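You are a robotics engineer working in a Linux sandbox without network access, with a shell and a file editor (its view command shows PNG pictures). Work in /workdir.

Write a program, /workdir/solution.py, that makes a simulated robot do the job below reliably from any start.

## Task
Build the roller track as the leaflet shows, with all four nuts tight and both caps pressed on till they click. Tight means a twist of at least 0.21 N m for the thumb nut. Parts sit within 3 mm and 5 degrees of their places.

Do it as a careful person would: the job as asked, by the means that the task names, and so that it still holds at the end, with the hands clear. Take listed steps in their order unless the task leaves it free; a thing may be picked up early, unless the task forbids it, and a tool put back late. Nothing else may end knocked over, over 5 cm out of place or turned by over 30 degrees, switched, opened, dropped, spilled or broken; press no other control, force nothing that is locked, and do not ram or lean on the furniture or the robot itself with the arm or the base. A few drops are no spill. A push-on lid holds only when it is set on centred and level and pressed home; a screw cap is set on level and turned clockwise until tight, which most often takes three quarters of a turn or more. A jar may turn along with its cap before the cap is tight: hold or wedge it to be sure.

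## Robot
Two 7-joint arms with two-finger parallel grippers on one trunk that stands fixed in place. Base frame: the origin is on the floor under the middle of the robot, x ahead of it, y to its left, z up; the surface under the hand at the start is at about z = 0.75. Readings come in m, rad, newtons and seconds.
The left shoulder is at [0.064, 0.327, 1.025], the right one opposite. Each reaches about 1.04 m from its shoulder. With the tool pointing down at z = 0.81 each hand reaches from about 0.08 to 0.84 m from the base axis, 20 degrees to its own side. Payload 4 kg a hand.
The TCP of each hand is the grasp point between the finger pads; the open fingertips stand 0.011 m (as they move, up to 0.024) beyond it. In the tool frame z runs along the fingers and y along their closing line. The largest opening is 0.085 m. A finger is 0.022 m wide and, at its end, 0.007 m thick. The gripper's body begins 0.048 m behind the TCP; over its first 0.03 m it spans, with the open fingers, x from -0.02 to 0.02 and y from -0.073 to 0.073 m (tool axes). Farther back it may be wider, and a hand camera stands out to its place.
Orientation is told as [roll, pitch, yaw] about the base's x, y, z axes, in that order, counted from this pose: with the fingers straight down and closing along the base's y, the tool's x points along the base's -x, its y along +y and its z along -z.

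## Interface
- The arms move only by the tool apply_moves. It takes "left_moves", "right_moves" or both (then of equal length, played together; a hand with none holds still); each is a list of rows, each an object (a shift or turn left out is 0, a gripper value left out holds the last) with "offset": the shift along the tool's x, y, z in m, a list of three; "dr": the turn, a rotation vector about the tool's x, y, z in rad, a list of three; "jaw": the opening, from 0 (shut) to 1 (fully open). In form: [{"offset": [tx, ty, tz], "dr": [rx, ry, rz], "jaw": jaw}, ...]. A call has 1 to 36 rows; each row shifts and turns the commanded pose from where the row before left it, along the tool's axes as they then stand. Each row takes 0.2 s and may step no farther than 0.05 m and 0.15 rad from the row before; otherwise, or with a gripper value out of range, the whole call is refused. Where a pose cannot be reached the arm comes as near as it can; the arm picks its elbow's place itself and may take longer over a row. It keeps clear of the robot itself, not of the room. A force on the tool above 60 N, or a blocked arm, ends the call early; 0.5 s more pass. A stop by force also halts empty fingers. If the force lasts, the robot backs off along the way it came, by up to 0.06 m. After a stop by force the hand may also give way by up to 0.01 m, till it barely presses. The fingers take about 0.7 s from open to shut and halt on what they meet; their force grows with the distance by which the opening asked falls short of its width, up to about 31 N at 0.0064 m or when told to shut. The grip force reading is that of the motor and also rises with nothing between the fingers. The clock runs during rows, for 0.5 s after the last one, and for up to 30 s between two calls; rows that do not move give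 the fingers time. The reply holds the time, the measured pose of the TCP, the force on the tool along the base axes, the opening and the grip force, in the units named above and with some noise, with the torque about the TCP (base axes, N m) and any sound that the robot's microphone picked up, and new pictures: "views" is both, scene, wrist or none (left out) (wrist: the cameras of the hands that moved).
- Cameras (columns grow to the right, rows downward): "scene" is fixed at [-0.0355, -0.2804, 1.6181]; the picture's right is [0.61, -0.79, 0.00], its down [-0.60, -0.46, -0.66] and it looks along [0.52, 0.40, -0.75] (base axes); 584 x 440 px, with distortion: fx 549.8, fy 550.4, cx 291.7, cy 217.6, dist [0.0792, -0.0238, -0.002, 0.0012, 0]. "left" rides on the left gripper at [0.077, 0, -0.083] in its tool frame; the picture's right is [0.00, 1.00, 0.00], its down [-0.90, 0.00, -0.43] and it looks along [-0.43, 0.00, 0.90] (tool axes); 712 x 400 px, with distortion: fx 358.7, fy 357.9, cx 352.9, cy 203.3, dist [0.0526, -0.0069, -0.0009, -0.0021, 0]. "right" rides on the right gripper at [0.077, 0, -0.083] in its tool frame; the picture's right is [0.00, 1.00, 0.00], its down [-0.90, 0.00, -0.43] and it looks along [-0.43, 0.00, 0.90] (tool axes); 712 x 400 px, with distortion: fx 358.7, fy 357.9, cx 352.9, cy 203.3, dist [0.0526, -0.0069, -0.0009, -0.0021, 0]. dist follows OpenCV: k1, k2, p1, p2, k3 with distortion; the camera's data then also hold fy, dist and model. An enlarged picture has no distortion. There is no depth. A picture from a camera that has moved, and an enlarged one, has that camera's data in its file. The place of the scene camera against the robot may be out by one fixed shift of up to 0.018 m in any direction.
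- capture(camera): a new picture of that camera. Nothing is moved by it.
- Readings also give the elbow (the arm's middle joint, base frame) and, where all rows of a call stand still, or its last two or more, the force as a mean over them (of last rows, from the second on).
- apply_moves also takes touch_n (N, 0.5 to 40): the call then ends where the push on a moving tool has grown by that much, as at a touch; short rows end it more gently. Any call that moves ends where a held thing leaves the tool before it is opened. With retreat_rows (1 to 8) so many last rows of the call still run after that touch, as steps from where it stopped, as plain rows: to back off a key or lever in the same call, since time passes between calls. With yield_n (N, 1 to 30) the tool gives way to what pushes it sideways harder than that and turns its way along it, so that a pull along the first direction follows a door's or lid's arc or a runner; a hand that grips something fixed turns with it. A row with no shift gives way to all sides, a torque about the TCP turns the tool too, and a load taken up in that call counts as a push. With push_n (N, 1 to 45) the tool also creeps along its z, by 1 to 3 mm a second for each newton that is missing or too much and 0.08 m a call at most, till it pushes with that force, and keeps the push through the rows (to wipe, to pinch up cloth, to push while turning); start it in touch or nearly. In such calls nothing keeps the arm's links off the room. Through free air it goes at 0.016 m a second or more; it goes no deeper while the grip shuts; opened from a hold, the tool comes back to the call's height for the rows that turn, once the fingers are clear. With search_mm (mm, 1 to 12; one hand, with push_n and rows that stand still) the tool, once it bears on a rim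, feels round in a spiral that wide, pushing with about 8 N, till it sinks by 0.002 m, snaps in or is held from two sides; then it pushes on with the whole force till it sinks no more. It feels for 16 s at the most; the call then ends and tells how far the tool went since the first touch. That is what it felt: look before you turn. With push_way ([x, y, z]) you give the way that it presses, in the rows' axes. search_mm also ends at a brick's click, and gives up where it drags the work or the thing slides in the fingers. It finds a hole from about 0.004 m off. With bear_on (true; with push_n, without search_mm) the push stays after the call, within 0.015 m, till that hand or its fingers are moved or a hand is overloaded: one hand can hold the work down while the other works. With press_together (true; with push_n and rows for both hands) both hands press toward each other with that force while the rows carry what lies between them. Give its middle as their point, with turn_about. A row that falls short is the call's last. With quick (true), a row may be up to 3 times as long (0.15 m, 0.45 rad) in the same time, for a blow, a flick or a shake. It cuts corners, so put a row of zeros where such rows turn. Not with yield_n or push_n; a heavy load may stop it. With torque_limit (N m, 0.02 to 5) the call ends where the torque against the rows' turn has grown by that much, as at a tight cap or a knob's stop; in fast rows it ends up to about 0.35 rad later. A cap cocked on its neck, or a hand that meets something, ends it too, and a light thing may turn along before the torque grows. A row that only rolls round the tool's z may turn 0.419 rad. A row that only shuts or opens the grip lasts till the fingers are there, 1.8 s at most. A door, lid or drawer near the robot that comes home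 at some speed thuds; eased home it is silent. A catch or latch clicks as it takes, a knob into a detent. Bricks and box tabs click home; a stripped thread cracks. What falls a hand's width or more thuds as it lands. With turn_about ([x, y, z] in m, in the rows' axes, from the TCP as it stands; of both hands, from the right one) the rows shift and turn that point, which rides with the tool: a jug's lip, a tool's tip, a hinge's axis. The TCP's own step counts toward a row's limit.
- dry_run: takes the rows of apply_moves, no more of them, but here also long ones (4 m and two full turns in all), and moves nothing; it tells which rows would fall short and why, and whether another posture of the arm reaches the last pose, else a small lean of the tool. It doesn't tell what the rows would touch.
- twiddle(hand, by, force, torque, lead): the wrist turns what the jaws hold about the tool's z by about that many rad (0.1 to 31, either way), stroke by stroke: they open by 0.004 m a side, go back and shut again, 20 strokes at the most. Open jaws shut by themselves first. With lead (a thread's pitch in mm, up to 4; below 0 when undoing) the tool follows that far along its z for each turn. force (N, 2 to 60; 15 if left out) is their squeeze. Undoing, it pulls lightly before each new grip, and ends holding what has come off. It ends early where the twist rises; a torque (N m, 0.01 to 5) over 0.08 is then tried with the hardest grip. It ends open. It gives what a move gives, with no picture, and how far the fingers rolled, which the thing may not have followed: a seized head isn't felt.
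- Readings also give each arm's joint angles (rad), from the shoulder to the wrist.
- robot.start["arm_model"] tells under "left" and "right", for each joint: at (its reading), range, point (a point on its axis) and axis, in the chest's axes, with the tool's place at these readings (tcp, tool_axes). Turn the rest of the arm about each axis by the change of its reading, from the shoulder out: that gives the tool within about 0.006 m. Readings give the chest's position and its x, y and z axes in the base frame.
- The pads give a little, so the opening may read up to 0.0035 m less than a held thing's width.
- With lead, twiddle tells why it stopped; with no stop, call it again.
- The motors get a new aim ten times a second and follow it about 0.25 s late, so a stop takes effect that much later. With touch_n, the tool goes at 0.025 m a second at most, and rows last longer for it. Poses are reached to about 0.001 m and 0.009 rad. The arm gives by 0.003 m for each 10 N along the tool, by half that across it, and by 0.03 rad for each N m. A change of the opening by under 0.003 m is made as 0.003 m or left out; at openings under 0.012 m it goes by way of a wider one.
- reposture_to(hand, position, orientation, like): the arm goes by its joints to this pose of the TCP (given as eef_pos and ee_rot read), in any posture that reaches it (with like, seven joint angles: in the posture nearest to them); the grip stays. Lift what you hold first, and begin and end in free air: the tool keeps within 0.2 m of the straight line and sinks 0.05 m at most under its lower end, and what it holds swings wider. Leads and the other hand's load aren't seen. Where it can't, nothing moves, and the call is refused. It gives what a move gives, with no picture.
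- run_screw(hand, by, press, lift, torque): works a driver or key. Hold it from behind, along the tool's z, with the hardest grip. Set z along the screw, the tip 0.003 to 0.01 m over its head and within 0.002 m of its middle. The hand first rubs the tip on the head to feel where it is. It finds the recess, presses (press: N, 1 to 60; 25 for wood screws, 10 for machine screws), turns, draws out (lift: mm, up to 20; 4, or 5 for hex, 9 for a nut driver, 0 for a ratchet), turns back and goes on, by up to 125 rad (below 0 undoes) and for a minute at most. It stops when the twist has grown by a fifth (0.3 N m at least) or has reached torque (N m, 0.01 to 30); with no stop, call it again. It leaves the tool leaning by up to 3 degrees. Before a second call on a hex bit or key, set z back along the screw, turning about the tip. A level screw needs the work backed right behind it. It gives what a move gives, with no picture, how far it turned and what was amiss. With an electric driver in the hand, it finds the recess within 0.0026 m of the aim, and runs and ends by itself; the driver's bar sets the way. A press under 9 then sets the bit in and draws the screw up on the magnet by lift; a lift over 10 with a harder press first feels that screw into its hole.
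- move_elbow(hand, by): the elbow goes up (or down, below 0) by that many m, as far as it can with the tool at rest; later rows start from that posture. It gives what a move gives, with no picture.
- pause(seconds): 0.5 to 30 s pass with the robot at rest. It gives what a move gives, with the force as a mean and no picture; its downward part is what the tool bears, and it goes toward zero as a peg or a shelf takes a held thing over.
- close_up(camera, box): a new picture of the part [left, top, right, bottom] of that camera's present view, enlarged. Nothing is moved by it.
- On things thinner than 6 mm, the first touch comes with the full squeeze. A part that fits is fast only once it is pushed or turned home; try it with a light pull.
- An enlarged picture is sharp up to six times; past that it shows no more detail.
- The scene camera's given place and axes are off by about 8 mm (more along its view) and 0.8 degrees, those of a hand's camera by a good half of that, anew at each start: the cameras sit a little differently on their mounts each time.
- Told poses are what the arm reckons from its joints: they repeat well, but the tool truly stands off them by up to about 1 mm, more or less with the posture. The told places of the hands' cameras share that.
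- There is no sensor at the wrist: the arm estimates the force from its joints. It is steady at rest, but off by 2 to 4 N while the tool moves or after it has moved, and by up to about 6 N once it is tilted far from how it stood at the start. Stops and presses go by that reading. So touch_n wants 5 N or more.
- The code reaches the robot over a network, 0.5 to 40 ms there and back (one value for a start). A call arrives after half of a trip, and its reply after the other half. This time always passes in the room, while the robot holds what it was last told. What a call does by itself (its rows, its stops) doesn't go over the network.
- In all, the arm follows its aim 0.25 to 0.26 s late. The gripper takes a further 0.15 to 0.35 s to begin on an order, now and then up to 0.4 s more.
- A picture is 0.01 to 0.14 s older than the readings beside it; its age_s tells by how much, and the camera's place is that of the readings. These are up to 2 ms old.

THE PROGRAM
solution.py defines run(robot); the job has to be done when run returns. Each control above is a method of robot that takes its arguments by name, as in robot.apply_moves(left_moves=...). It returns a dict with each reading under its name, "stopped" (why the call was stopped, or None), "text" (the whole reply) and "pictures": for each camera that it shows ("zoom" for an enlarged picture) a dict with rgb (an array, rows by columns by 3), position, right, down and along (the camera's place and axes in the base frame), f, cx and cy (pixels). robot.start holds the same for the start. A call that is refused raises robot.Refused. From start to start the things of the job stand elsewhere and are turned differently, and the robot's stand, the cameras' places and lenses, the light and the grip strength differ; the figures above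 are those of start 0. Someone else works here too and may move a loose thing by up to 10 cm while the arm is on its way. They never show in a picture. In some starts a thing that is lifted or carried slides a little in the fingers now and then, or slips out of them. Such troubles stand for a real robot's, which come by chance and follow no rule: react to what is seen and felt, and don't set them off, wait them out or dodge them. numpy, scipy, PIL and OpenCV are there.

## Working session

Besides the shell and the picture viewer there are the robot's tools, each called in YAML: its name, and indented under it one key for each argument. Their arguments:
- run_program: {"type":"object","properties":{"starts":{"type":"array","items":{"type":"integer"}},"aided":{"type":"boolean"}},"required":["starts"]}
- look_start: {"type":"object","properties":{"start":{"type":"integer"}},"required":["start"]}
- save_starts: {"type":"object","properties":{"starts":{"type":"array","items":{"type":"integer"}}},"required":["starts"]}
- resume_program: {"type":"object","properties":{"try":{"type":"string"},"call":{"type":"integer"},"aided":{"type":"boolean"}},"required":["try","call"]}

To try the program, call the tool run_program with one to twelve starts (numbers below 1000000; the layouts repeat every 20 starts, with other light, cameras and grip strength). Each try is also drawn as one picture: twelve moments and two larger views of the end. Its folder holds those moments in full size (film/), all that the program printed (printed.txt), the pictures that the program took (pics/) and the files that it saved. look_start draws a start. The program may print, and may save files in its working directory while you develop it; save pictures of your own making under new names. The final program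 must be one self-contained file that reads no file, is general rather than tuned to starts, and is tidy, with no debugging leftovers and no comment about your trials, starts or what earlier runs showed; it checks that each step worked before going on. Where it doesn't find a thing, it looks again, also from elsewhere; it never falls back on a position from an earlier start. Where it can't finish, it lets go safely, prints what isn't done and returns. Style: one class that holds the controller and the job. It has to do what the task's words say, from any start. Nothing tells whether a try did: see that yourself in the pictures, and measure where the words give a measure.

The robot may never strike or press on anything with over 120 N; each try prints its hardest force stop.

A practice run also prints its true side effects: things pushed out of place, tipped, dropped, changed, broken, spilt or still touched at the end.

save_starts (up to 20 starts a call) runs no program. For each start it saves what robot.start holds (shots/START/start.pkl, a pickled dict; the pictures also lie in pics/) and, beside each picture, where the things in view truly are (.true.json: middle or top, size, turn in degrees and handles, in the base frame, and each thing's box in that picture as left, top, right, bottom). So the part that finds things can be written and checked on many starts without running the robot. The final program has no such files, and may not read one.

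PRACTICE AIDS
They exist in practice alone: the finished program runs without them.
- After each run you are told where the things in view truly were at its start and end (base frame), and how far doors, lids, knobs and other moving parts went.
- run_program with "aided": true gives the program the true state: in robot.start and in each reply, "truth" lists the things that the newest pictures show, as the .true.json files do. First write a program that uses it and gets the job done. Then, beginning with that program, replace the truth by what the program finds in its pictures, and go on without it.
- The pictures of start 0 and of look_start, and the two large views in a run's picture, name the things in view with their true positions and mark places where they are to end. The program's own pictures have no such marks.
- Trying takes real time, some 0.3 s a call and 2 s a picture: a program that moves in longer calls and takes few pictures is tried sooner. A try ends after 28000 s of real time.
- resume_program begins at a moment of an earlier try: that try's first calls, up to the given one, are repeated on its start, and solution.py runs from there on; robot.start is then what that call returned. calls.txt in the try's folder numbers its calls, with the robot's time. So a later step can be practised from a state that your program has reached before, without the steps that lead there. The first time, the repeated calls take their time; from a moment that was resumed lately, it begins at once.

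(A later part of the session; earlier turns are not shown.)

run_program:
  starts: [22,23,39,21,24,25,26,27,32,35]
  aided: true

```text
start 22: the program ran to its end; ended at 1407 s after 465 calls; force stops 0; side effects: none; picture: runs/012_start22/film.png
truly, at the start (base frame, m): track frame middle [0.71, -0.025, 0.797], turned -90.0 degrees; steel roller middle [0.52, 0.275, 0.774], turned 0.0 degrees; steel roller middle [0.574, 0.275, 0.774], turned 0.0 degrees; steel roller middle [0.628, 0.275, 0.774], turned 0.0 degrees; steel roller middle [0.682, 0.275, 0.774], turned 0.0 degrees; steel roller middle [0.736, 0.275, 0.774], turned 0.0 degrees; steel roller middle [0.79, 0.275, 0.774], turned 0.0 degrees; guide rail middle [0.57, -0.02, 0.765], turned -90.0 degrees; guide rail middle [0.518, -0.02, 0.765], turned -90.0 degrees; end stop middle [0.685, -0.248, 0.773], turned -90.0 degrees; thumb nut middle [0.585, -0.252, 0.766], turned 115.0 degrees; thumb nut middle [0.69, -0.36, 0.766], turned -49.0 degrees; peg cap middle [0.702, -0.288, 0.766], turned -146.0 degrees; thumb nut middle [0.858, -0.209, 0.758], turned -102.0 degrees; thumb nut middle [0.765, -0.439, 0.758], turned -4.0 degrees; peg cap middle [0.689, -0.432, 0.758], turned 7.0 degrees
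truly, at the end (base frame, m): track frame middle [0.616, -0.016, 0.797], turned -87.0 degrees; steel roller middle [0.611, 0.123, 0.792], turned -87.0 degrees; steel roller middle [0.613, 0.074, 0.792], turned -87.0 degrees; steel roller middle [0.616, 0.024, 0.792], turned -87.0 degrees; steel roller middle [0.624, -0.126, 0.792], turned -87.0 degrees; steel roller middle [0.621, -0.076, 0.792], turned -87.0 degrees; steel roller middle [0.618, -0.027, 0.792], turned 93.0 degrees; guide rail middle [0.53, -0.005, 0.805], turned -87.0 degrees; guide rail middle [0.701, 0.003, 0.805], turned -87.0 degrees; end stop middle [0.624, -0.169, 0.813], turned -88.0 degrees; thumb nut middle [0.536, -0.105, 0.82], turned 12.0 degrees; thumb nut middle [0.526, 0.094, 0.82], turned -32.0 degrees; peg cap middle [0.579, -0.171, 0.836], turned -123.0 degrees; thumb nut middle [0.695, 0.103, 0.82], turned -104.0 degrees; thumb nut middle [0.705, -0.097, 0.82], turned 32.0 degrees; peg cap middle [0.669, -0.167, 0.836], turned 37.0 degrees
At 451 s: no loose thumb nut is in sight.
sim 1407.1 real 2466 calls 465

start 23: the program ran to its end; ended at 1523 s after 547 calls; force stops 0; side effects: none; picture: runs/012_start23/film.png
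truly, at the start (base frame, m): track frame middle [0.66, 0.075, 0.797], turned -90.0 degrees; steel roller middle [0.47, 0.375, 0.774], turned 0.0 degrees; steel roller middle [0.524, 0.375, 0.774], turned 0.0 degrees; steel roller middle [0.578, 0.375, 0.774], turned 0.0 degrees; steel roller middle [0.632, 0.375, 0.774], turned 0.0 degrees; steel roller middle [0.686, 0.375, 0.774], turned 0.0 degrees; steel roller middle [0.74, 0.375, 0.774], turned 0.0 degrees; guide rail middle [0.52, 0.08, 0.765], turned -90.0 degrees; guide rail middle [0.468, 0.08, 0.765], turned -90.0 degrees; end stop middle [0.762, -0.13, 0.773], turned 90.0 degrees; thumb nut middle [0.512, -0.131, 0.766], turned -175.0 degrees; thumb nut middle [0.699, -0.341, 0.758], turned 95.0 degrees; peg cap middle [0.481, -0.236, 0.766], turned 161.0 degrees; thumb nut middle [0.607, -0.159, 0.766], turned 169.0 degrees; thumb nut middle [0.465, -0.111, 0.766], turned -138.0 degrees; peg cap middle [0.79, -0.328, 0.758], turned -158.0 degrees
truly, at the end (base frame, m): track frame middle [0.571, 0.077, 0.797], turned -90.0 degrees; steel roller middle [0.574, 0.217, 0.792], turned -91.0 degrees; steel roller middle [0.573, 0.167, 0.792], turned -91.0 degrees; steel roller middle [0.572, 0.117, 0.792], turned -91.0 degrees; steel roller middle [0.572, 0.017, 0.792], turned -90.0 degrees; steel roller middle [0.572, -0.032, 0.792], turned -90.0 degrees; steel roller middle [0.573, 0.068, 0.792], turned -90.0 degrees; guide rail middle [0.485, 0.093, 0.805], turned -90.0 degrees; guide rail middle [0.657, 0.092, 0.805], turned -90.0 degrees; end stop middle [0.571, -0.075, 0.813], turned 90.0 degrees; thumb nut middle [0.486, -0.007, 0.82], turned -134.0 degrees; thumb nut middle [0.657, 0.192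, 0.82], turned 57.0 degrees; peg cap middle [0.525, -0.076, 0.838], turned -147.0 degrees; thumb nut middle [0.487, 0.193, 0.82], turned 167.0 degrees; thumb nut middle [0.656, -0.008, 0.82], turned -147.0 degrees; peg cap middle [0.635, -0.054, 0.766], turned 65.0 degrees
At 1301 s: the cap is not in its seat.
At 1326 s: no loose cap is in sight.
At 1391 s: the cap is not where it was.
At 1421 s: no loose cap is in sight.
At 1456 s: no loose cap is in sight.
At 1498 s: there is no way to grip the cap as it lies.
Not done: 2 of 2 caps.
sim 1522.9 real 2601 calls 547

start 39: the program ran to its end; ended at 1417 s after 485 calls; force stops 0; side effects: none; picture: runs/012_start39/film.png
truly, at the start (base frame, m): track frame middle [0.61, 0.075, 0.797], turned -90.0 degrees; steel roller middle [0.42, 0.375, 0.774], turned 0.0 degrees; steel roller middle [0.474, 0.375, 0.774], turned 0.0 degrees; steel roller middle [0.528, 0.375, 0.774], turned 0.0 degrees; steel roller middle [0.582, 0.375, 0.774], turned 0.0 degrees; steel roller middle [0.636, 0.375, 0.774], turned 0.0 degrees; steel roller middle [0.69, 0.375, 0.774], turned 0.0 degrees; guide rail middle [0.47, 0.08, 0.765], turned -90.0 degrees; guide rail middle [0.418, 0.08, 0.765], turned -90.0 degrees; end stop middle [0.524, -0.174, 0.773], turned 91.0 degrees; thumb nut middle [0.755, -0.031, 0.758], turned -67.0 degrees; thumb nut middle [0.445, -0.308, 0.766], turned -151.0 degrees; peg cap middle [0.692, -0.201, 0.766], turned -120.0 degrees; thumb nut middle [0.455, -0.12, 0.766], turned -24.0 degrees; thumb nut middle [0.395, -0.168, 0.766], turned 101.0 degrees; peg cap middle [0.593, -0.351, 0.758], turned -1.0 degrees
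truly, at the end (base frame, m): track frame middle [0.578, 0.076, 0.797], turned -89.0 degrees; steel roller middle [0.578, 0.216, 0.792], turned -90.0 degrees; steel roller middle [0.578, 0.166, 0.792], turned -90.0 degrees; steel roller middle [0.578, 0.116, 0.792], turned -89.0 degrees; steel roller middle [0.579, -0.033, 0.792], turned -89.0 degrees; steel roller middle [0.578, 0.016, 0.792], turned -90.0 degrees; steel roller middle [0.578, 0.067, 0.792], turned -90.0 degrees; guide rail middle [0.492, 0.091, 0.805], turned -90.0 degrees; guide rail middle [0.662, 0.092, 0.805], turned -90.0 degrees; end stop middle [0.579, -0.077, 0.813], turned 90.0 degrees; thumb nut middle [0.493, -0.01, 0.82], turned -104.0 degrees; thumb nut middle [0.661, 0.192, 0.82], turned -147.0 degrees; peg cap middle [0.534, -0.077, 0.836], turned 141.0 degrees; thumb nut middle [0.491, 0.19, 0.82], turned -25.0 degrees; thumb nut middle [0.663, -0.008, 0.82], turned -174.0 degrees; peg cap middle [0.624, -0.076, 0.836], turned -45.0 degrees
At 1283 s: the right hand did not get where it was going (stopped in row 24 (right hand): the arm was blocked (forearm on something outside); the commanded pose is now the measured one).
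sim 1417.2 real 2496 calls 485

start 21: the program ran to its end; ended at 1259 s after 405 calls; force stops 0; side effects: none; picture: runs/012_start21/film.png
truly, at the start (base frame, m): track frame middle [0.56, 0.075, 0.797], turned -90.0 degrees; steel roller middle [0.37, 0.375, 0.774], turned 0.0 degrees; steel roller middle [0.424, 0.375, 0.774], turned 0.0 degrees; steel roller middle [0.478, 0.375, 0.774], turned 0.0 degrees; steel roller middle [0.532, 0.375, 0.774], turned 0.0 degrees; steel roller middle [0.586, 0.375, 0.774], turned 0.0 degrees; steel roller middle [0.64, 0.375, 0.774], turned 0.0 degrees; guide rail middle [0.42, 0.08, 0.765], turned -90.0 degrees; guide rail middle [0.368, 0.08, 0.765], turned -90.0 degrees; end stop middle [0.709, -0.176, 0.77], turned -93.0 degrees; thumb nut middle [0.457, -0.142, 0.766], turned 144.0 degrees; thumb nut middle [0.652, -0.26, 0.766], turned 10.0 degrees; peg cap middle [0.538, -0.161, 0.766], turned 3.0 degrees; thumb nut middle [0.399, -0.242, 0.766], turned 150.0 degrees; thumb nut middle [0.463, -0.342, 0.758], turned 98.0 degrees; peg cap middle [0.381, -0.296, 0.766], turned -102.0 degrees
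truly, at the end (base frame, m): track frame middle [0.56, 0.075, 0.797], turned -90.0 degrees; steel roller middle [0.561, 0.215, 0.792], turned -90.0 degrees; steel roller middle [0.56, 0.165, 0.792], turned -90.0 degrees; steel roller middle [0.56, 0.115, 0.792], turned -90.0 degrees; steel roller middle [0.559, 0.014, 0.792], turned -90.0 degrees; steel roller middle [0.559, -0.035, 0.792], turned -90.0 degrees; steel roller middle [0.56, 0.065, 0.792], turned -90.0 degrees; guide rail middle [0.475, 0.091, 0.805], turned -90.0 degrees; guide rail middle [0.645, 0.091, 0.805], turned -90.0 degrees; end stop middle [0.56, -0.078, 0.813], turned -90.0 degrees; thumb nut middle [0.475, -0.01, 0.82], turned -176.0 degrees; thumb nut middle [0.475, 0.19, 0.82], turned -89.0 degrees; peg cap middle [0.515, -0.078, 0.836], turned 68.0 degrees; thumb nut middle [0.645, -0.01, 0.82], turned -90.0 degrees; thumb nut middle [0.645, 0.19, 0.82], turned 40.0 degrees; peg cap middle [0.605, -0.078, 0.836], turned -75.0 degrees
truly, parts that move: flat cup carton second long base flap turns from 90 (shut) to 0 (open) degrees: 0 at the start, 0 to 0 on the way, 0 at the end
At 1154 s: the frame is not where it was.
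sim 1258.7 real 2492 calls 405

start 24: the program ran to its end; ended at 469 s after 278 calls; force stops 0; side effects: none; picture: runs/012_start24/film.png
truly, at the start (base frame, m): track frame middle [0.71, -0.075, 0.797], turned -90.0 degrees; steel roller middle [0.52, 0.225, 0.774], turned 0.0 degrees; steel roller middle [0.574, 0.225, 0.774], turned 0.0 degrees; steel roller middle [0.628, 0.225, 0.774], turned 0.0 degrees; steel roller middle [0.682, 0.225, 0.774], turned 0.0 degrees; steel roller middle [0.736, 0.225, 0.774], turned 0.0 degrees; steel roller middle [0.79, 0.225, 0.774], turned 0.0 degrees; guide rail middle [0.57, -0.07, 0.765], turned -90.0 degrees; guide rail middle [0.518, -0.07, 0.765], turned -90.0 degrees; end stop middle [0.582, -0.316, 0.773], turned -34.0 degrees; thumb nut middle [0.859, -0.222, 0.758], turned 149.0 degrees; thumb nut middle [0.784, -0.442, 0.766], turned -83.0 degrees; peg cap middle [0.726, -0.338, 0.766], turned -23.0 degrees; thumb nut middle [0.812, -0.382, 0.766], turned -177.0 degrees; thumb nut middle [0.498, -0.352, 0.766], turned 52.0 degrees; peg cap middle [0.643, -0.414, 0.766], turned 28.0 degrees
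truly, at the end (base frame, m): track frame middle [0.71, -0.075, 0.797], turned -90.0 degrees; steel roller middle [0.71, 0.064, 0.792], turned 90.0 degrees; steel roller middle [0.709, 0.014, 0.792], turned -90.0 degrees; steel roller middle [0.709, -0.086, 0.792], turned -90.0 degrees; steel roller middle [0.709, -0.135, 0.792], turned -90.0 degrees; steel roller middle [0.709, -0.186, 0.792], turned -90.0 degrees; steel roller middle [0.71, -0.035, 0.792], turned -90.0 degrees; guide rail middle [0.549, -0.167, 0.765], turned -90.0 degrees; guide rail middle [0.518, -0.07, 0.765], turned -90.0 degrees; end stop middle [0.582, -0.316, 0.773], turned -34.0 degrees; thumb nut middle [0.859, -0.222, 0.758], turned 149.0 degrees; thumb nut middle [0.784, -0.442, 0.766], turned -83.0 degrees; peg cap middle [0.726, -0.338, 0.766], turned -23.0 degrees; thumb nut middle [0.812, -0.382, 0.766], turned -177.0 degrees; thumb nut middle [0.498, -0.352, 0.766], turned 52.0 degrees; peg cap middle [0.643, -0.414, 0.766], turned 28.0 degrees
At 242 s: the fingers met something above the guide rail.
At 273 s: there is no way to grip the guide rail as it lies.
At 317 s: no loose guide rail is in sight.
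At 357 s: no loose guide rail is in sight.
At 401 s: there is no way to grip the guide rail as it lies.
At 445 s: no loose guide rail is in sight.
Not done: 2 of 2 guide rails.
Not done: 4 of 4 thumb nuts.
Not done: 1 of 1 end stops.
Not done: 2 of 2 caps.
sim 468.7 real 662 calls 278

start 25: the program ran to its end; ended at 1552 s after 525 calls; force stops 0; side effects: none; picture: runs/012_start25/film.png
truly, at the start (base frame, m): track frame middle [0.668, 0.078, 0.797], turned -90.0 degrees; steel roller middle [0.479, 0.379, 0.774], turned 0.0 degrees; steel roller middle [0.533, 0.379, 0.774], turned 0.0 degrees; steel roller middle [0.587, 0.378, 0.774], turned 0.0 degrees; steel roller middle [0.641, 0.378, 0.774], turned 0.0 degrees; steel roller middle [0.695, 0.378, 0.774], turned 0.0 degrees; steel roller middle [0.749, 0.378, 0.774], turned 0.0 degrees; guide rail middle [0.528, 0.084, 0.765], turned -90.0 degrees; guide rail middle [0.476, 0.084, 0.765], turned -90.0 degrees; end stop middle [0.793, -0.232, 0.771], turned -145.0 degrees; thumb nut middle [0.705, -0.126, 0.766], turned 81.0 degrees; thumb nut middle [0.566, -0.312, 0.766], turned 12.0 degrees; peg cap middle [0.509, -0.09, 0.766], turned 51.0 degrees; thumb nut middle [0.556, -0.151, 0.766], turned 119.0 degrees; thumb nut middle [0.751, -0.338, 0.758], turned -25.0 degrees; peg cap middle [0.453, -0.191, 0.766], turned 79.0 degrees
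truly, at the end (base frame, m): track frame middle [0.576, 0.082, 0.797], turned -87.0 degrees; steel roller middle [0.57, 0.222, 0.792], turned -87.0 degrees; steel roller middle [0.572, 0.172, 0.792], turned -87.0 degrees; steel roller middle [0.578, 0.072, 0.792], turned -86.0 degrees; steel roller middle [0.581, 0.023, 0.792], turned -87.0 degrees; steel roller middle [0.584, -0.028, 0.792], turned -86.0 degrees; steel roller middle [0.574, 0.122, 0.792], turned -87.0 degrees; guide rail middle [0.489, 0.093, 0.805], turned -87.0 degrees; guide rail middle [0.661, 0.101, 0.805], turned -87.0 degrees; end stop middle [0.585, -0.071, 0.813], turned -87.0 degrees; thumb nut middle [0.484, 0.192, 0.82], turned -4.0 degrees; thumb nut middle [0.665, 0.002, 0.82], turned 16.0 degrees; peg cap middle [0.498, -0.096, 0.766], turned 60.0 degrees; thumb nut middle [0.496, -0.008, 0.82], turned -172.0 degrees; thumb nut middle [0.654, 0.202, 0.82], turned -43.0 degrees; peg cap middle [0.539, -0.074, 0.838], turned -173.0 degrees
truly, parts that move: flat cup carton first short base flap turns from 90 (shut) to 0 (open) degrees: 0.1 at the start, 0.1 to 0.1 on the way, 0.1 at the end; flat cup carton second long base flap turns from 90 (shut) to 0 (open) degrees: 0 at the start, 0 to 0 on the way, 0 at the end; flat sock carton second long base flap turns from 90 (shut) to 0 (open) degrees: -0 at the start, -0 to -0 on the way, -0 at the end
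At 434 s: the thumb nut is not where it was.
At 1362 s: there is no way to grip the cap as it lies.
At 1426 s: no loose cap is in sight.
At 1455 s: there is no way to grip the cap as it lies.
At 1494 s: there is no way to grip the cap as it lies.
At 1534 s: no loose cap is in sight.
Not done: 2 of 2 caps.
sim 1552.2 real 2766 calls 525

start 26: the program ran to its end; ended at 1650 s after 594 calls; force stops 0; side effects: none; picture: runs/012_start26/film.png
truly, at the start (base frame, m): track frame middle [0.71, -0.025, 0.797], turned -90.0 degrees; steel roller middle [0.52, 0.275, 0.774], turned 0.0 degrees; steel roller middle [0.574, 0.275, 0.774], turned 0.0 degrees; steel roller middle [0.628, 0.275, 0.774], turned 0.0 degrees; steel roller middle [0.682, 0.275, 0.774], turned 0.0 degrees; steel roller middle [0.736, 0.275, 0.774], turned 0.0 degrees; steel roller middle [0.79, 0.275, 0.774], turned 0.0 degrees; guide rail middle [0.57, -0.02, 0.765], turned -90.0 degrees; guide rail middle [0.518, -0.02, 0.765], turned -90.0 degrees; end stop middle [0.685, -0.248, 0.773], turned -90.0 degrees; thumb nut middle [0.791, -0.264, 0.766], turned 6.0 degrees; thumb nut middle [0.508, -0.413, 0.766], turned -62.0 degrees; peg cap middle [0.551, -0.246, 0.766], turned -91.0 degrees; thumb nut middle [0.522, -0.302, 0.766], turned -166.0 degrees; thumb nut middle [0.839, -0.359, 0.758], turned 11.0 degrees; peg cap middle [0.741, -0.374, 0.766], turned 52.0 degrees
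truly, at the end (base frame, m): track frame middle [0.612, -0.018, 0.797], turned -86.0 degrees; steel roller middle [0.603, 0.122, 0.792], turned -86.0 degrees; steel roller middle [0.606, 0.072, 0.792], turned -86.0 degrees; steel roller middle [0.611, 0.022, 0.792], turned -86.0 degrees; steel roller middle [0.618, -0.078, 0.792], turned -86.0 degrees; steel roller middle [0.622, -0.128, 0.792], turned -85.0 degrees; steel roller middle [0.614, -0.027, 0.792], turned 94.0 degrees; guide rail middle [0.526, -0.009, 0.805], turned -86.0 degrees; guide rail middle [0.696, 0.004, 0.805], turned -86.0 degrees; end stop middle [0.624, -0.171, 0.813], turned -86.0 degrees; thumb nut middle [0.518, 0.09, 0.82], turned -3.0 degrees; thumb nut middle [0.688, 0.103, 0.82], turned -6.0 degrees; peg cap middle [0.55, -0.246, 0.766], turned -91.0 degrees; thumb nut middle [0.534, -0.109, 0.82], turned 83.0 degrees; thumb nut middle [0.703, -0.096, 0.82], turned -2.0 degrees; peg cap middle [0.74, -0.374, 0.766], turned 52.0 degrees
truly, parts that move: flat cup carton first short base flap turns from 90 (shut) to 0 (open) degrees: 0.1 at the start, 0.1 to 0.1 on the way, 0.1 at the end; flat sock carton first short base flap turns from 90 (shut) to 0 (open) degrees: 0 at the start, 0 to 0 on the way, 0 at the end; flat cup carton second long base flap turns from 90 (shut) to 0 (open) degrees: 0 at the start, 0 to 0 on the way, 0 at the end; flat sock carton second long base flap turns from 90 (shut) to 0 (open) degrees: -0 at the start, -0 to -0 on the way, -0 at the end
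At 161 s: the roller does not go into its seat.
At 250 s: the roller does not go into its seat.
At 330 s: the roller does not go into its seat.
At 371 s: there is no way to grip the roller as it lies.
At 616 s: the left hand did not get where it was going (stopped in row 5 (left hand): the held thing left the tool; the commanded pose is now the measured one).
At 1639 s: the frame is not where it was.
Not done: 2 of 2 caps.
sim 1649.7 real 2816 calls 594

start 27: the program ran to its end; ended at 1361 s after 434 calls; force stops 0; side effects: none; picture: runs/012_start27/film.png
truly, at the start (base frame, m): track frame middle [0.51, 0.025, 0.797], turned -90.0 degrees; steel roller middle [0.32, 0.325, 0.774], turned 0.0 degrees; steel roller middle [0.374, 0.325, 0.774], turned 0.0 degrees; steel roller middle [0.428, 0.325, 0.774], turned 0.0 degrees; steel roller middle [0.482, 0.325, 0.774], turned 0.0 degrees; steel roller middle [0.536, 0.325, 0.774], turned 0.0 degrees; steel roller middle [0.59, 0.325, 0.774], turned 0.0 degrees; guide rail middle [0.37, 0.03, 0.765], turned -90.0 degrees; guide rail middle [0.318, 0.03, 0.765], turned -90.0 degrees; end stop middle [0.481, -0.167, 0.773], turned 88.0 degrees; thumb nut middle [0.429, -0.28, 0.766], turned -117.0 degrees; thumb nut middle [0.282, -0.158, 0.761], turned 122.0 degrees; peg cap middle [0.657, -0.207, 0.758], turned -79.0 degrees; thumb nut middle [0.656, -0.139, 0.758], turned 10.0 degrees; thumb nut middle [0.314, -0.359, 0.766], turned -75.0 degrees; peg cap middle [0.441, -0.366, 0.766], turned 123.0 degrees
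truly, at the end (base frame, m): track frame middle [0.51, 0.025, 0.797], turned -90.0 degrees; steel roller middle [0.509, 0.165, 0.792], turned -91.0 degrees; steel roller middle [0.509, 0.115, 0.792], turned 90.0 degrees; steel roller middle [0.509, 0.065, 0.792], turned -90.0 degrees; steel roller middle [0.51, -0.035, 0.792], turned -90.0 degrees; steel roller middle [0.509, -0.085, 0.792], turned -90.0 degrees; steel roller middle [0.509, 0.014, 0.792], turned -90.0 degrees; guide rail middle [0.425, 0.039, 0.805], turned -90.0 degrees; guide rail middle [0.594, 0.039, 0.805], turned -90.0 degrees; end stop middle [0.481, -0.167, 0.773], turned 88.0 degrees; thumb nut middle [0.424, 0.14, 0.82], turned -110.0 degrees; thumb nut middle [0.594, 0.14, 0.82], turned -59.0 degrees; peg cap middle [0.657, -0.207, 0.758], turned -79.0 degrees; thumb nut middle [0.425, -0.06, 0.82], turned -111.0 degrees; thumb nut middle [0.595, -0.06, 0.82], turned 57.0 degrees; peg cap middle [0.441, -0.366, 0.766], turned 123.0 degrees
At 348 s: the thumb nut is not where it was.
At 378 s: no loose thumb nut is in sight.
At 1221 s: there is no way to grip the end stop as it lies.
At 1253 s: there is no way to grip the end stop as it lies.
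At 1297 s: there is no way to grip the end stop as it lies.
At 1339 s: there is no way to grip the end stop as it lies.
Not done: 1 of 1 end stops.
Not done: 2 of 2 caps.
sim 1361.3 real 2340 calls 434

start 32: the program ran to its end; ended at 1220 s after 386 calls; force stops 0; side effects: none; picture: runs/012_start32/film.png
truly, at the start (base frame, m): track frame middle [0.61, -0.025, 0.797], turned -90.0 degrees; steel roller middle [0.42, 0.275, 0.774], turned 0.0 degrees; steel roller middle [0.474, 0.275, 0.774], turned 0.0 degrees; steel roller middle [0.528, 0.275, 0.774], turned 0.0 degrees; steel roller middle [0.582, 0.275, 0.774], turned 0.0 degrees; steel roller middle [0.636, 0.275, 0.774], turned 0.0 degrees; steel roller middle [0.69, 0.275, 0.774], turned 0.0 degrees; guide rail middle [0.47, -0.02, 0.765], turned -90.0 degrees; guide rail middle [0.418, -0.02, 0.765], turned -90.0 degrees; end stop middle [0.695, -0.34, 0.773], turned 164.0 degrees; thumb nut middle [0.482, -0.258, 0.766], turned -150.0 degrees; thumb nut middle [0.505, -0.353, 0.766], turned -88.0 degrees; peg cap middle [0.582, -0.217, 0.766], turned 28.0 degrees; thumb nut middle [0.712, -0.226, 0.766], turned -71.0 degrees; thumb nut middle [0.452, -0.429, 0.759], turned 44.0 degrees; peg cap middle [0.458, -0.381, 0.766], turned -176.0 degrees
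truly, at the end (base frame, m): track frame middle [0.61, -0.025, 0.797], turned -90.0 degrees; steel roller middle [0.611, 0.115, 0.792], turned -90.0 degrees; steel roller middle [0.611, 0.064, 0.792], turned -90.0 degrees; steel roller middle [0.612, 0.015, 0.792], turned -90.0 degrees; steel roller middle [0.611, -0.085, 0.792], turned -90.0 degrees; steel roller middle [0.612, -0.135, 0.792], turned -90.0 degrees; steel roller middle [0.611, -0.035, 0.792], turned -90.0 degrees; guide rail middle [0.526, -0.01, 0.805], turned -90.0 degrees; guide rail middle [0.695, -0.011, 0.805], turned -90.0 degrees; end stop middle [0.611, -0.178, 0.813], turned 90.0 degrees; thumb nut middle [0.526, 0.09, 0.82], turned -152.0 degrees; thumb nut middle [0.525, -0.11, 0.82], turned -175.0 degrees; thumb nut middle [0.696, 0.09, 0.82], turned 109.0 degrees; peg cap middle [0.655, -0.178, 0.836], turned -100.0 degrees; new tape roll middle [0.705, 0.565, 0.774], turned -90.0 degrees; marker pen middle [0.705, 0.475, 0.759], turned 7.0 degrees
truly, parts that move: flat cup carton first short base flap turns from 90 (shut) to 0 (open) degrees: 0.1 at the start, 0.1 to 0.1 on the way, 0.1 at the end; flat sock carton first short base flap turns from 90 (shut) to 0 (open) degrees: 0 at the start, 0 to 0 on the way, 0 at the end
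sim 1219.8 real 2348 calls 386

start 35: the program ran to its end; ended at 1302 s after 440 calls; force stops 0; side effects: none; picture: runs/012_start35/film.png
truly, at the start (base frame, m): track frame middle [0.61, -0.025, 0.797], turned -90.0 degrees; steel roller middle [0.42, 0.275, 0.774], turned 0.0 degrees; steel roller middle [0.474, 0.275, 0.774], turned 0.0 degrees; steel roller middle [0.528, 0.275, 0.774], turned 0.0 degrees; steel roller middle [0.582, 0.275, 0.774], turned 0.0 degrees; steel roller middle [0.636, 0.275, 0.774], turned 0.0 degrees; steel roller middle [0.69, 0.275, 0.774], turned 0.0 degrees; guide rail middle [0.47, -0.02, 0.765], turned -90.0 degrees; guide rail middle [0.417, -0.011, 0.765], turned -90.0 degrees; end stop middle [0.719, -0.342, 0.773], turned 151.0 degrees; thumb nut middle [0.607, -0.266, 0.766], turned -142.0 degrees; thumb nut middle [0.404, -0.284, 0.766], turned 162.0 degrees; peg cap middle [0.659, -0.217, 0.766], turned -16.0 degrees; thumb nut middle [0.758, -0.244, 0.758], turned 101.0 degrees; thumb nut middle [0.445, -0.411, 0.766], turned -99.0 degrees; peg cap middle [0.577, -0.382, 0.766], turned 100.0 degrees
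truly, at the end (base frame, m): track frame middle [0.61, -0.025, 0.797], turned -90.0 degrees; steel roller middle [0.609, 0.114, 0.792], turned -90.0 degrees; steel roller middle [0.609, 0.065, 0.792], turned -90.0 degrees; steel roller middle [0.611, 0.014, 0.792], turned -90.0 degrees; steel roller middle [0.61, -0.135, 0.792], turned -90.0 degrees; guide rail middle [0.525, -0.01, 0.805], turned -90.0 degrees; guide rail middle [0.695, -0.01, 0.805], turned -90.0 degrees; end stop middle [0.61, -0.179, 0.813], turned 90.0 degrees; thumb nut middle [0.525, 0.09, 0.82], turned 57.0 degrees; thumb nut middle [0.695, 0.09, 0.82], turned -129.0 degrees; peg cap middle [0.655, -0.178, 0.836], turned 158.0 degrees; new tape roll middle [0.705, 0.565, 0.774], turned -90.0 degrees; marker pen middle [0.705, 0.475, 0.759], turned 7.0 degrees
truly, parts that move: flat cup carton first short base flap turns from 90 (shut) to 0 (open) degrees: 0.1 at the start, 0.1 to 0.1 on the way, 0.1 at the end; flat cup carton second long base flap turns from 90 (shut) to 0 (open) degrees: 0 at the start, 0 to 0 on the way, 0 at the end
At 271 s: the guide rail does not go into its seat.
sim 1301.7 real 2460 calls 440
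```

```bash
cd /workdir; ls; ls runs | tail -30; wc -l src/*.py; cat build.sh
```

```text
build.sh
dev
pics
runs
shots
solution.py
src
start0
003_start4
004_start0
005_start0
006_start0
007_start0
008_start13
008_start8
009_start10
009_start11
009_start17
009_start8
010_start19
010_start3
010_start8
011_start0
011_start13
011_start19
011_start2
011_start3
011_start9
012_start21
012_start22
012_start23
012_start24
012_start25
012_start26
012_start27
012_start32
012_start35
012_start39
  283 src/a_geometry.py
   23 src/b0_head.py
  159 src/b_vision.py
  125 src/c_motion.py
  189 src/d_world.py
  115 src/e_plan.py
  265 src/f_job.py
 1159 total
#!/bin/bash
# usage: build.sh [extra dev files]  -> solution.py
cd /workdir; cat src/a_geometry.py src/b0_head.py src/b_vision.py src/c_motion.py src/d_world.py src/e_plan.py src/f_job.py "$@" > solution.py; python3 -c "import ast;ast.parse(open('solution.py').read())"; wc -l solution.py
```

```bash
cd /workdir; cat src/a_geometry.py src/b0_head.py
```

```text
"""Builds the roller track: six rollers, two guide rails, four thumb nuts, the end stop and two caps.

Each part is found in the hand cameras' pictures by fitting the outline of its known shape, is gripped in a way that
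suits both where it lies and where it belongs, is measured again in the fingers, and is looked at once it is in place.
Poses are 4 x 4 matrices; lengths are in metres and angles in radians.
"""
import re
from types import SimpleNamespace as Record

import cv2
import numpy as np
from numpy.linalg import inv, norm
from scipy.linalg import block_diag
from scipy.spatial.transform import Rotation

X, Y, UP = np.eye(3)
QUARTER = np.pi / 2
SIDE = {'left': 1, 'right': -1}
FINGERS_DOWN = np.diag([-1.0, 1.0, -1.0, 1.0])
FULL_OPENING = 0.085
TABLE = 0.75                 # about; the true height is measured
CELL = 0.003                 # of the top views and the height map
TRAVEL = 0.145               # height of the TCP over the work surface between places
HOVER = 0.06                 # how far above a grip the hand takes its last look
PITCH = 0.001                # of the studs' thread
GLANCING = 0.27              # sine of the angle under which a face mirrors the wood instead of showing its paint
ATTEMPTS = 6
TIGHT = 0.4                  # N m; well over the 0.21 asked for, as the wrist's estimate is rough


# ---------------------------------------------------------------- poses

def unit(vectors):
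    return vectors / (norm(vectors, axis=-1, keepdims=True) + 1e-12)


def dot(a, b):
    return np.sum(a * b, axis=-1)


def ramp(value, zero, one):
    return np.clip((value - zero) / (one - zero), 0, 1)


def pose(at=(0, 0, 0), turn=(0, 0, 0)):
    """The pose with this position and this rotation vector."""
    result = np.eye(4)
    result[:3, :3], result[:3, 3] = Rotation.from_rotvec(np.array(turn, float)).as_matrix(), at
    return result


def turn_of(poses):
    return Rotation.from_matrix(poses[..., :3, :3]).as_rotvec()


def placed(where, points):
    return points @ where[:3, :3].T + where[:3, 3]


def nudged(where, shift=(0, 0, 0), turn=(0, 0, 0)):
    """A pose shifted, and turned about its own origin, in the base's axes."""
    return pose(where[:3, 3] + shift, turn) @ pose(-where[:3, 3]) @ where


def raised(where, height):
    return pose(height * UP) @ where


def tool_pose(at, yaw, lean=(0, 0, 0)):
    """Fingers down, turned about the vertical and then leant by a level rotation vector."""
    return pose(at, lean) @ pose(turn=yaw * UP) @ FINGERS_DOWN


def righting(axis):
    """The rotation vector that takes the vertical to this direction."""
    about = np.cross(UP, axis)
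    return unit(about) * np.arctan2(norm(about), axis[2])


def yaw_and_lean(tool, near):
    """The inverse of tool_pose, with the yaw taken within half a turn of `near`."""
    lean = righting(-tool[:3, 2])
    level = pose(turn=-lean) @ tool @ FINGERS_DOWN
    return near + (np.arctan2(level[1, 0], level[0, 0]) - near + np.pi) % (2 * np.pi) - np.pi, lean


def spins(count, axis=UP):
    return np.array([pose(turn=axis * 2 * np.pi * k / count) for k in range(count)])


# ---------------------------------------------------------------- shapes

def ring(radius, z, x=0.0, y=0.0, count=32):
    angle = np.arange(count) * 2 * np.pi / count
    return np.column_stack([x + radius * np.cos(angle), y + radius * np.sin(angle), np.full(count, z)])


def along_edges(starts, ends, lefts, rights, spacing):
    """Points along edges, each with the edge's direction and the normals of the faces to its left and right."""
    rows = []
    for start, end, left, right in zip(*np.broadcast_arrays(starts, ends, lefts, rights)):
        count = max(1, round(norm(end - start) / spacing))
        rows += [[start + (end - start) * (k + 0.5) / count, unit(end - start), left, right] for k in range(count)]
    return np.array(rows)


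def piece(low, high, paint=None, spacing=0.004):
    """A convex solid between two rings of corners. Its outline is looked for where it has a paint."""
    next_low, next_high = np.roll(low, -1, 0), np.roll(high, -1, 0)
    sides = unit(np.cross(next_low - low, high - low))
    normals = np.vstack([sides, -UP, UP])
    faces = np.column_stack([normals, dot(normals, np.vstack([low, low[0], high[0]]))])
    edges = paint and np.vstack([along_edges(low, high, np.roll(sides, 1, 0), sides, spacing),
                                 along_edges(high, next_high, UP, sides, spacing),
                                 along_edges(low, next_low, sides, -UP, spacing)])
    return Record(faces=faces, corners=np.vstack([low, high]), paint=paint, edges=edges)


def block(x, y, z, *looks, **more):
    (x0, x1), (y0, y1) = sorted(x), sorted(y)
    return piece(*[np.array([[x0, y0, h], [x1, y0, h], [x1, y1, h], [x0, y1, h]]) for h in z], *looks, **more)


def rod(radius, z, *looks, x=0.0, y=0.0, count=32, **more):
    return piece(*[ring(radius, h, x, y, count) for h in z], *looks, **more)


def rim(radius, z, x=0.0, girdle=False):
    """A circle that shows as a step in brightness: on a part's upper (z above 0) or lower side, or round its girth."""
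    count = 32 if girdle else 16
    corners = ring(radius / np.cos(np.pi / count), z, x, count=count)
    ends = np.roll(corners, -1, 0)
    facing = unit(np.cross(ends - corners, UP)) if girdle else np.sign(z) * UP
    return Record(paint='rim', edges=along_edges(corners, ends, facing, 0 * UP, 1))


def faces_at(where, solid):
    normals = solid.faces[:, :3] @ where[:3, :3].T
    return np.column_stack([normals, solid.faces[:, 3] + normals @ where[:3, 3]])


def span(faces, origins, ways, margin=0.0):
    """At which t the lines origin + t * way enter and leave a convex solid; they miss it if entry comes last."""
    speed = ways @ faces[:, :3].T
    speed = np.where(abs(speed) < 1e-9, 1e-9, speed)
    t = (faces[:, 3] + margin - origins @ faces[:, :3].T) / speed
    return np.where(speed < 0, t, -np.inf).max(-1), np.where(speed > 0, t, np.inf).min(-1)


def tip_length(opening):
    """How far the fingertips stand beyond the TCP: they swing on an arc."""
    return np.sqrt(0.057 ** 2 - (opening / 2 - 0.006) ** 2) - 0.033


def finger_blocks(opening):
    half, tip = opening / 2, tip_length(opening)
    return [block((-wide, wide), (side * (half + inner), side * min(half + outer, 0.075)), (tip - back, tip - front))
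            for side in (-1, 1) for wide, inner, outer, front, back in
            ((0.011, 0, 0.008, 0, 0.038), (0.011, 0.004, 0.014, 0.012, 0.05),
             (0.016, 0.004, 0.03, 0.044, 0.064), (0.02, 0.004, 0.042, 0.062, 0.08))]


def filling(blocks, spacing):
    """Points that fill upright blocks."""
    grids = [np.meshgrid(*[np.linspace(low, high, int((high - low) / spacing) + 2)
                           for low, high in zip(each.corners.min(0), each.corners.max(0))]) for each in blocks]
    return np.vstack([np.stack(grid, -1).reshape(-1, 3) for grid in grids])


HAND_BODY = filling([block((-0.024, 0.024), (-0.077, 0.077), (-0.08, -0.045)),
                     block((-0.046, 0.046), (-0.05, 0.05), (-0.2, -0.08)),
                     block((0.03, 0.102), (-0.05, 0.05), (-0.125, -0.066))], 0.01)


# ---------------------------------------------------------------- the kit

def make_kind(name, pieces, rims=(), rests=((0, 0, 0),), round_=False, reversible=False, paint=None,
              home=None, **more):
    """A kind of part. `rests` are the ways it can lie, the right way first; `twins` turn it into itself."""
    twins = spins(24) if round_ else spins(2)
    if reversible:
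        twins = np.vstack([twins, twins @ pose(turn=np.pi * Y)])
    outline = {}
    for each in [*pieces, *rims]:
        if each.paint:
            outline.setdefault(each.paint, []).append(each.edges)
    corners = np.vstack([each.corners for each in pieces])
    rests = [pose(turn=turn) for turn in rests]
    return Record(name=name, pieces=pieces, outline={paint: np.vstack(edges) for paint, edges in outline.items()},
                  paint=paint or pieces[0].paint, corners=corners, twins=twins, round=round_, home=home,
                  rests=[raised(rest, -placed(rest, corners)[:, 2].min()) for rest in rests], **more)


STUDS = [(x, y) for y in (-0.085, 0.115) for x in (-0.085, 0.085)]
PEGS = [(x, -0.153) for x in (-0.045, 0.045)]

# The frame's origin is on the surface under its middle; x runs across it and y along it, away from the pegs.
FRAME = make_kind(
    'frame',
    [block((side * 0.076, side * 0.097), (-0.165, 0.165), (0.004, 0.04), 'blue', spacing=0.005) for side in (-1, 1)]
    + [block((-0.096, 0.096), (-0.165, -0.141), (0.004, 0.04), 'blue'),
       block((-0.096, 0.096), (0.145, 0.165), (0.003, 0.016), 'blue')]
    + [rod(0.003, (0.04, 0.066), x=x, y=y, count=8) for x, y in STUDS]
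    + [rod(0.004, (0.04, 0.079), x=x, y=y, count=8) for x, y in PEGS],
    plan_size=(0.194, 0.33))
SHADE = block((-0.078, 0.078), (-0.036, 0.036), (0, 0.03))

# `widths` are gripped across the part's y (and z); the fingertips reach `bite` past `waist`, at least `least_bite`;
# `entry` is how far above its seat the part first meets the frame.
ROLLER = make_kind(
    'roller', [rod(0.012, (-0.068, 0.068)), rod(0.0125, (-0.074, -0.068), 'black'),
               rod(0.0125, (0.068, 0.074), 'black'), rod(0.004, (-0.092, 0.092), count=8)],
    [rim(0.0125, z, girdle=True) for z in (-0.068, 0.068)],
    rests=[QUARTER * Y], round_=True, reversible=True, paint='steel', plan_size=(0.136, 0.022),
    widths=[0.025], waist=0.0, bite=0.011, least_bite=0.005, entry=0.011,
    seats=[pose((0, -0.11 + 0.05 * k, 0.034), QUARTER * Y) for k in range(6)])
RAIL = make_kind(
    'guide rail', [block((-0.145, 0.145), (-0.0095, 0.0095), (-0.007, 0.007), 'yellow', spacing=0.005)],
    [rim(0.0036, z, x) for z in (-0.007, 0.007) for x in (-0.1, 0.1)],
    rests=[(0, 0, 0), QUARTER * X], reversible=True, plan_size=(0.29, 0.022),
    widths=[0.019], waist=0.0, bite=0.0045, least_bite=-0.003, entry=0.026,
    seats=[pose((x, 0.015, 0.047), QUARTER * UP) for x in (-0.085, 0.085)])
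NUT = make_kind(
    'thumb nut', [rod(0.0139, (-0.002, 0.008), 'black'), rod(0.007, (-0.008, -0.001), 'black', count=16)],
    [rim(0.0032, 0.008), rim(0.0032, -0.008)],
    rests=[(0, 0, 0), QUARTER * Y, np.pi * Y, 0.71 * Y], round_=True, home=0.062, plan_size=(0.029, 0.029),
    widths=[0.028], waist=0.003, bite=0.007, least_bite=-0.002, entry=0.006,
    seats=[pose((x, y, 0.068)) for x, y in STUDS])
STOP = make_kind(
    'end stop', [block((-0.068, 0.068), (-0.01, 0.01), (-0.015, 0.015), 'red')],
    [rim(0.0047, z, x) for z in (-0.015, 0.015) for x in (-0.045, 0.045)],
    rests=[(0, 0, 0), QUARTER * Y, QUARTER * X], reversible=True, plan_size=(0.138, 0.03),
    widths=[0.02, 0.03], waist=0.0, bite=0.006, least_bite=-0.006, entry=0.039,
    seats=[pose((0, -0.153, 0.055))])
CAP = make_kind(
    'cap', [rod(0.008, (-0.008, 0.005), 'steel'), piece(ring(0.008, 0.005), ring(0.005, 0.008), 'steel')],
    [rim(0.005, 0.008), rim(0.008, 0.005), rim(0.008, -0.008), rim(0.0043, -0.008)],
    rests=[(0, 0, 0), QUARTER * Y, np.pi * Y], round_=True, home=0.078, plan_size=(0.018, 0.018),
    widths=[0.016], waist=0.0, bite=0.004, least_bite=-0.003, entry=0.006,
    seats=[pose((x, y, 0.081)) for x, y in PEGS])
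LEAFLET_ORDER = [ROLLER, RAIL, NUT, STOP, CAP]
ORDER_OF = {kind.name: step for step, kind in enumerate(LEAFLET_ORDER)}


# ---------------------------------------------------------------- pictures

def likeness(rgb, paint):
    """How much each colour looks like a paint, from 0 to 1. Colours are scaled so that bare wood is (1.1, 1, 0.8)."""
    red, green, blue = np.moveaxis(np.log(rgb + 0.06), -1, 0)
    cool, light = blue - red, rgb[..., 1]
    neutral = ramp(cool, -0.27, 0.02) * ramp(cool, 0.6, 0.4)
    if paint == 'blue':
        return 0.6 * ramp(cool, -0.28, 0.1) + 0.4 * ramp(cool, 0.2, 0.6)
    if paint == 'yellow':
        return ramp(cool, -0.5, -0.9) * ramp(green - red, -0.65, -0.45)
    if paint == 'red':
        return ramp(green - red, -0.35, -0.7)
    if paint == 'black':
        return ramp(light, 0.95, 0.55) * ramp(cool, -0.33, -0.1) * ramp(cool, 0.65, 0.45)
    if paint == 'steel':
        return neutral * ramp(light, 0.3, 1.2)
    return red + green + blue


def project(view, camera, points):
    """The pixels at which points show, and their depths."""
    local = (points - camera[:3, 3]) @ camera[:3, :3]
    depth = np.maximum(local[..., 2], 1e-3)
    x, y = local[..., 0] / depth, local[..., 1] / depth
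    k1, k2, p1, p2 = view.lens[:4]
    square = np.minimum(x * x + y * y, 2.5)
    swell = 1 + k1 * square + k2 * square ** 2
    bent = np.stack([x * swell + 2 * p1 * x * y + p2 * (square + 2 * x * x),
                     y * swell + p1 * (square + 2 * y * y) + 2 * p2 * x * y], -1)
    return (bent * view.focal + view.middle).astype(np.float32), depth


def inside(view, pixels, margin=3):
    return np.all((pixels > margin) & (pixels < np.array(view.rgb.shape[1::-1]) - 1 - margin), axis=-1)


def sample(picture, pixels):
    return cv2.remap(picture, pixels, None, cv2.INTER_LINEAR, borderMode=cv2.BORDER_REPLICATE)


class RollerTrack:
    """Drives the robot through the job. A step that goes wrong raises RuntimeError and is tried afresh."""

    def __init__(self, robot):
        self.robot, self.state = robot, robot.start
        joints = {hand: np.array(robot.start['arm_model'][hand]['point']) for hand in SIDE}
        self.shoulder = {hand: robot.start['chest position'] + points[1] @ np.array(robot.start['chest axes'])
                         for hand, points in joints.items()}
        links = np.diff([*joints['left'][1::2], robot.start['arm_model']['left']['tcp']], axis=0)
        self.upper_arm, self.forearm, self.hand_length = norm(links, axis=1)
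        self.mount = {hand: np.eye(4) for hand in SIDE}
        self.gain, self.calibrated = {}, set()
        self.on_tool = {hand: inv(self.tool(hand)) @ self.make_view(hand, self.state['pictures'][hand]).told for hand in SIDE}
        self.grid = np.dstack(np.meshgrid(np.arange(0.2, 0.98, CELL), np.arange(-0.66, 0.66, CELL), indexing='ij'))
        self.surface = TABLE
        self.overview, self.surveys = [], 0
        self.back_edge = 0.0
        self.frame, self.parts, self.put_in = None, [], {}
        self.held = None
        self.parked = set()
```

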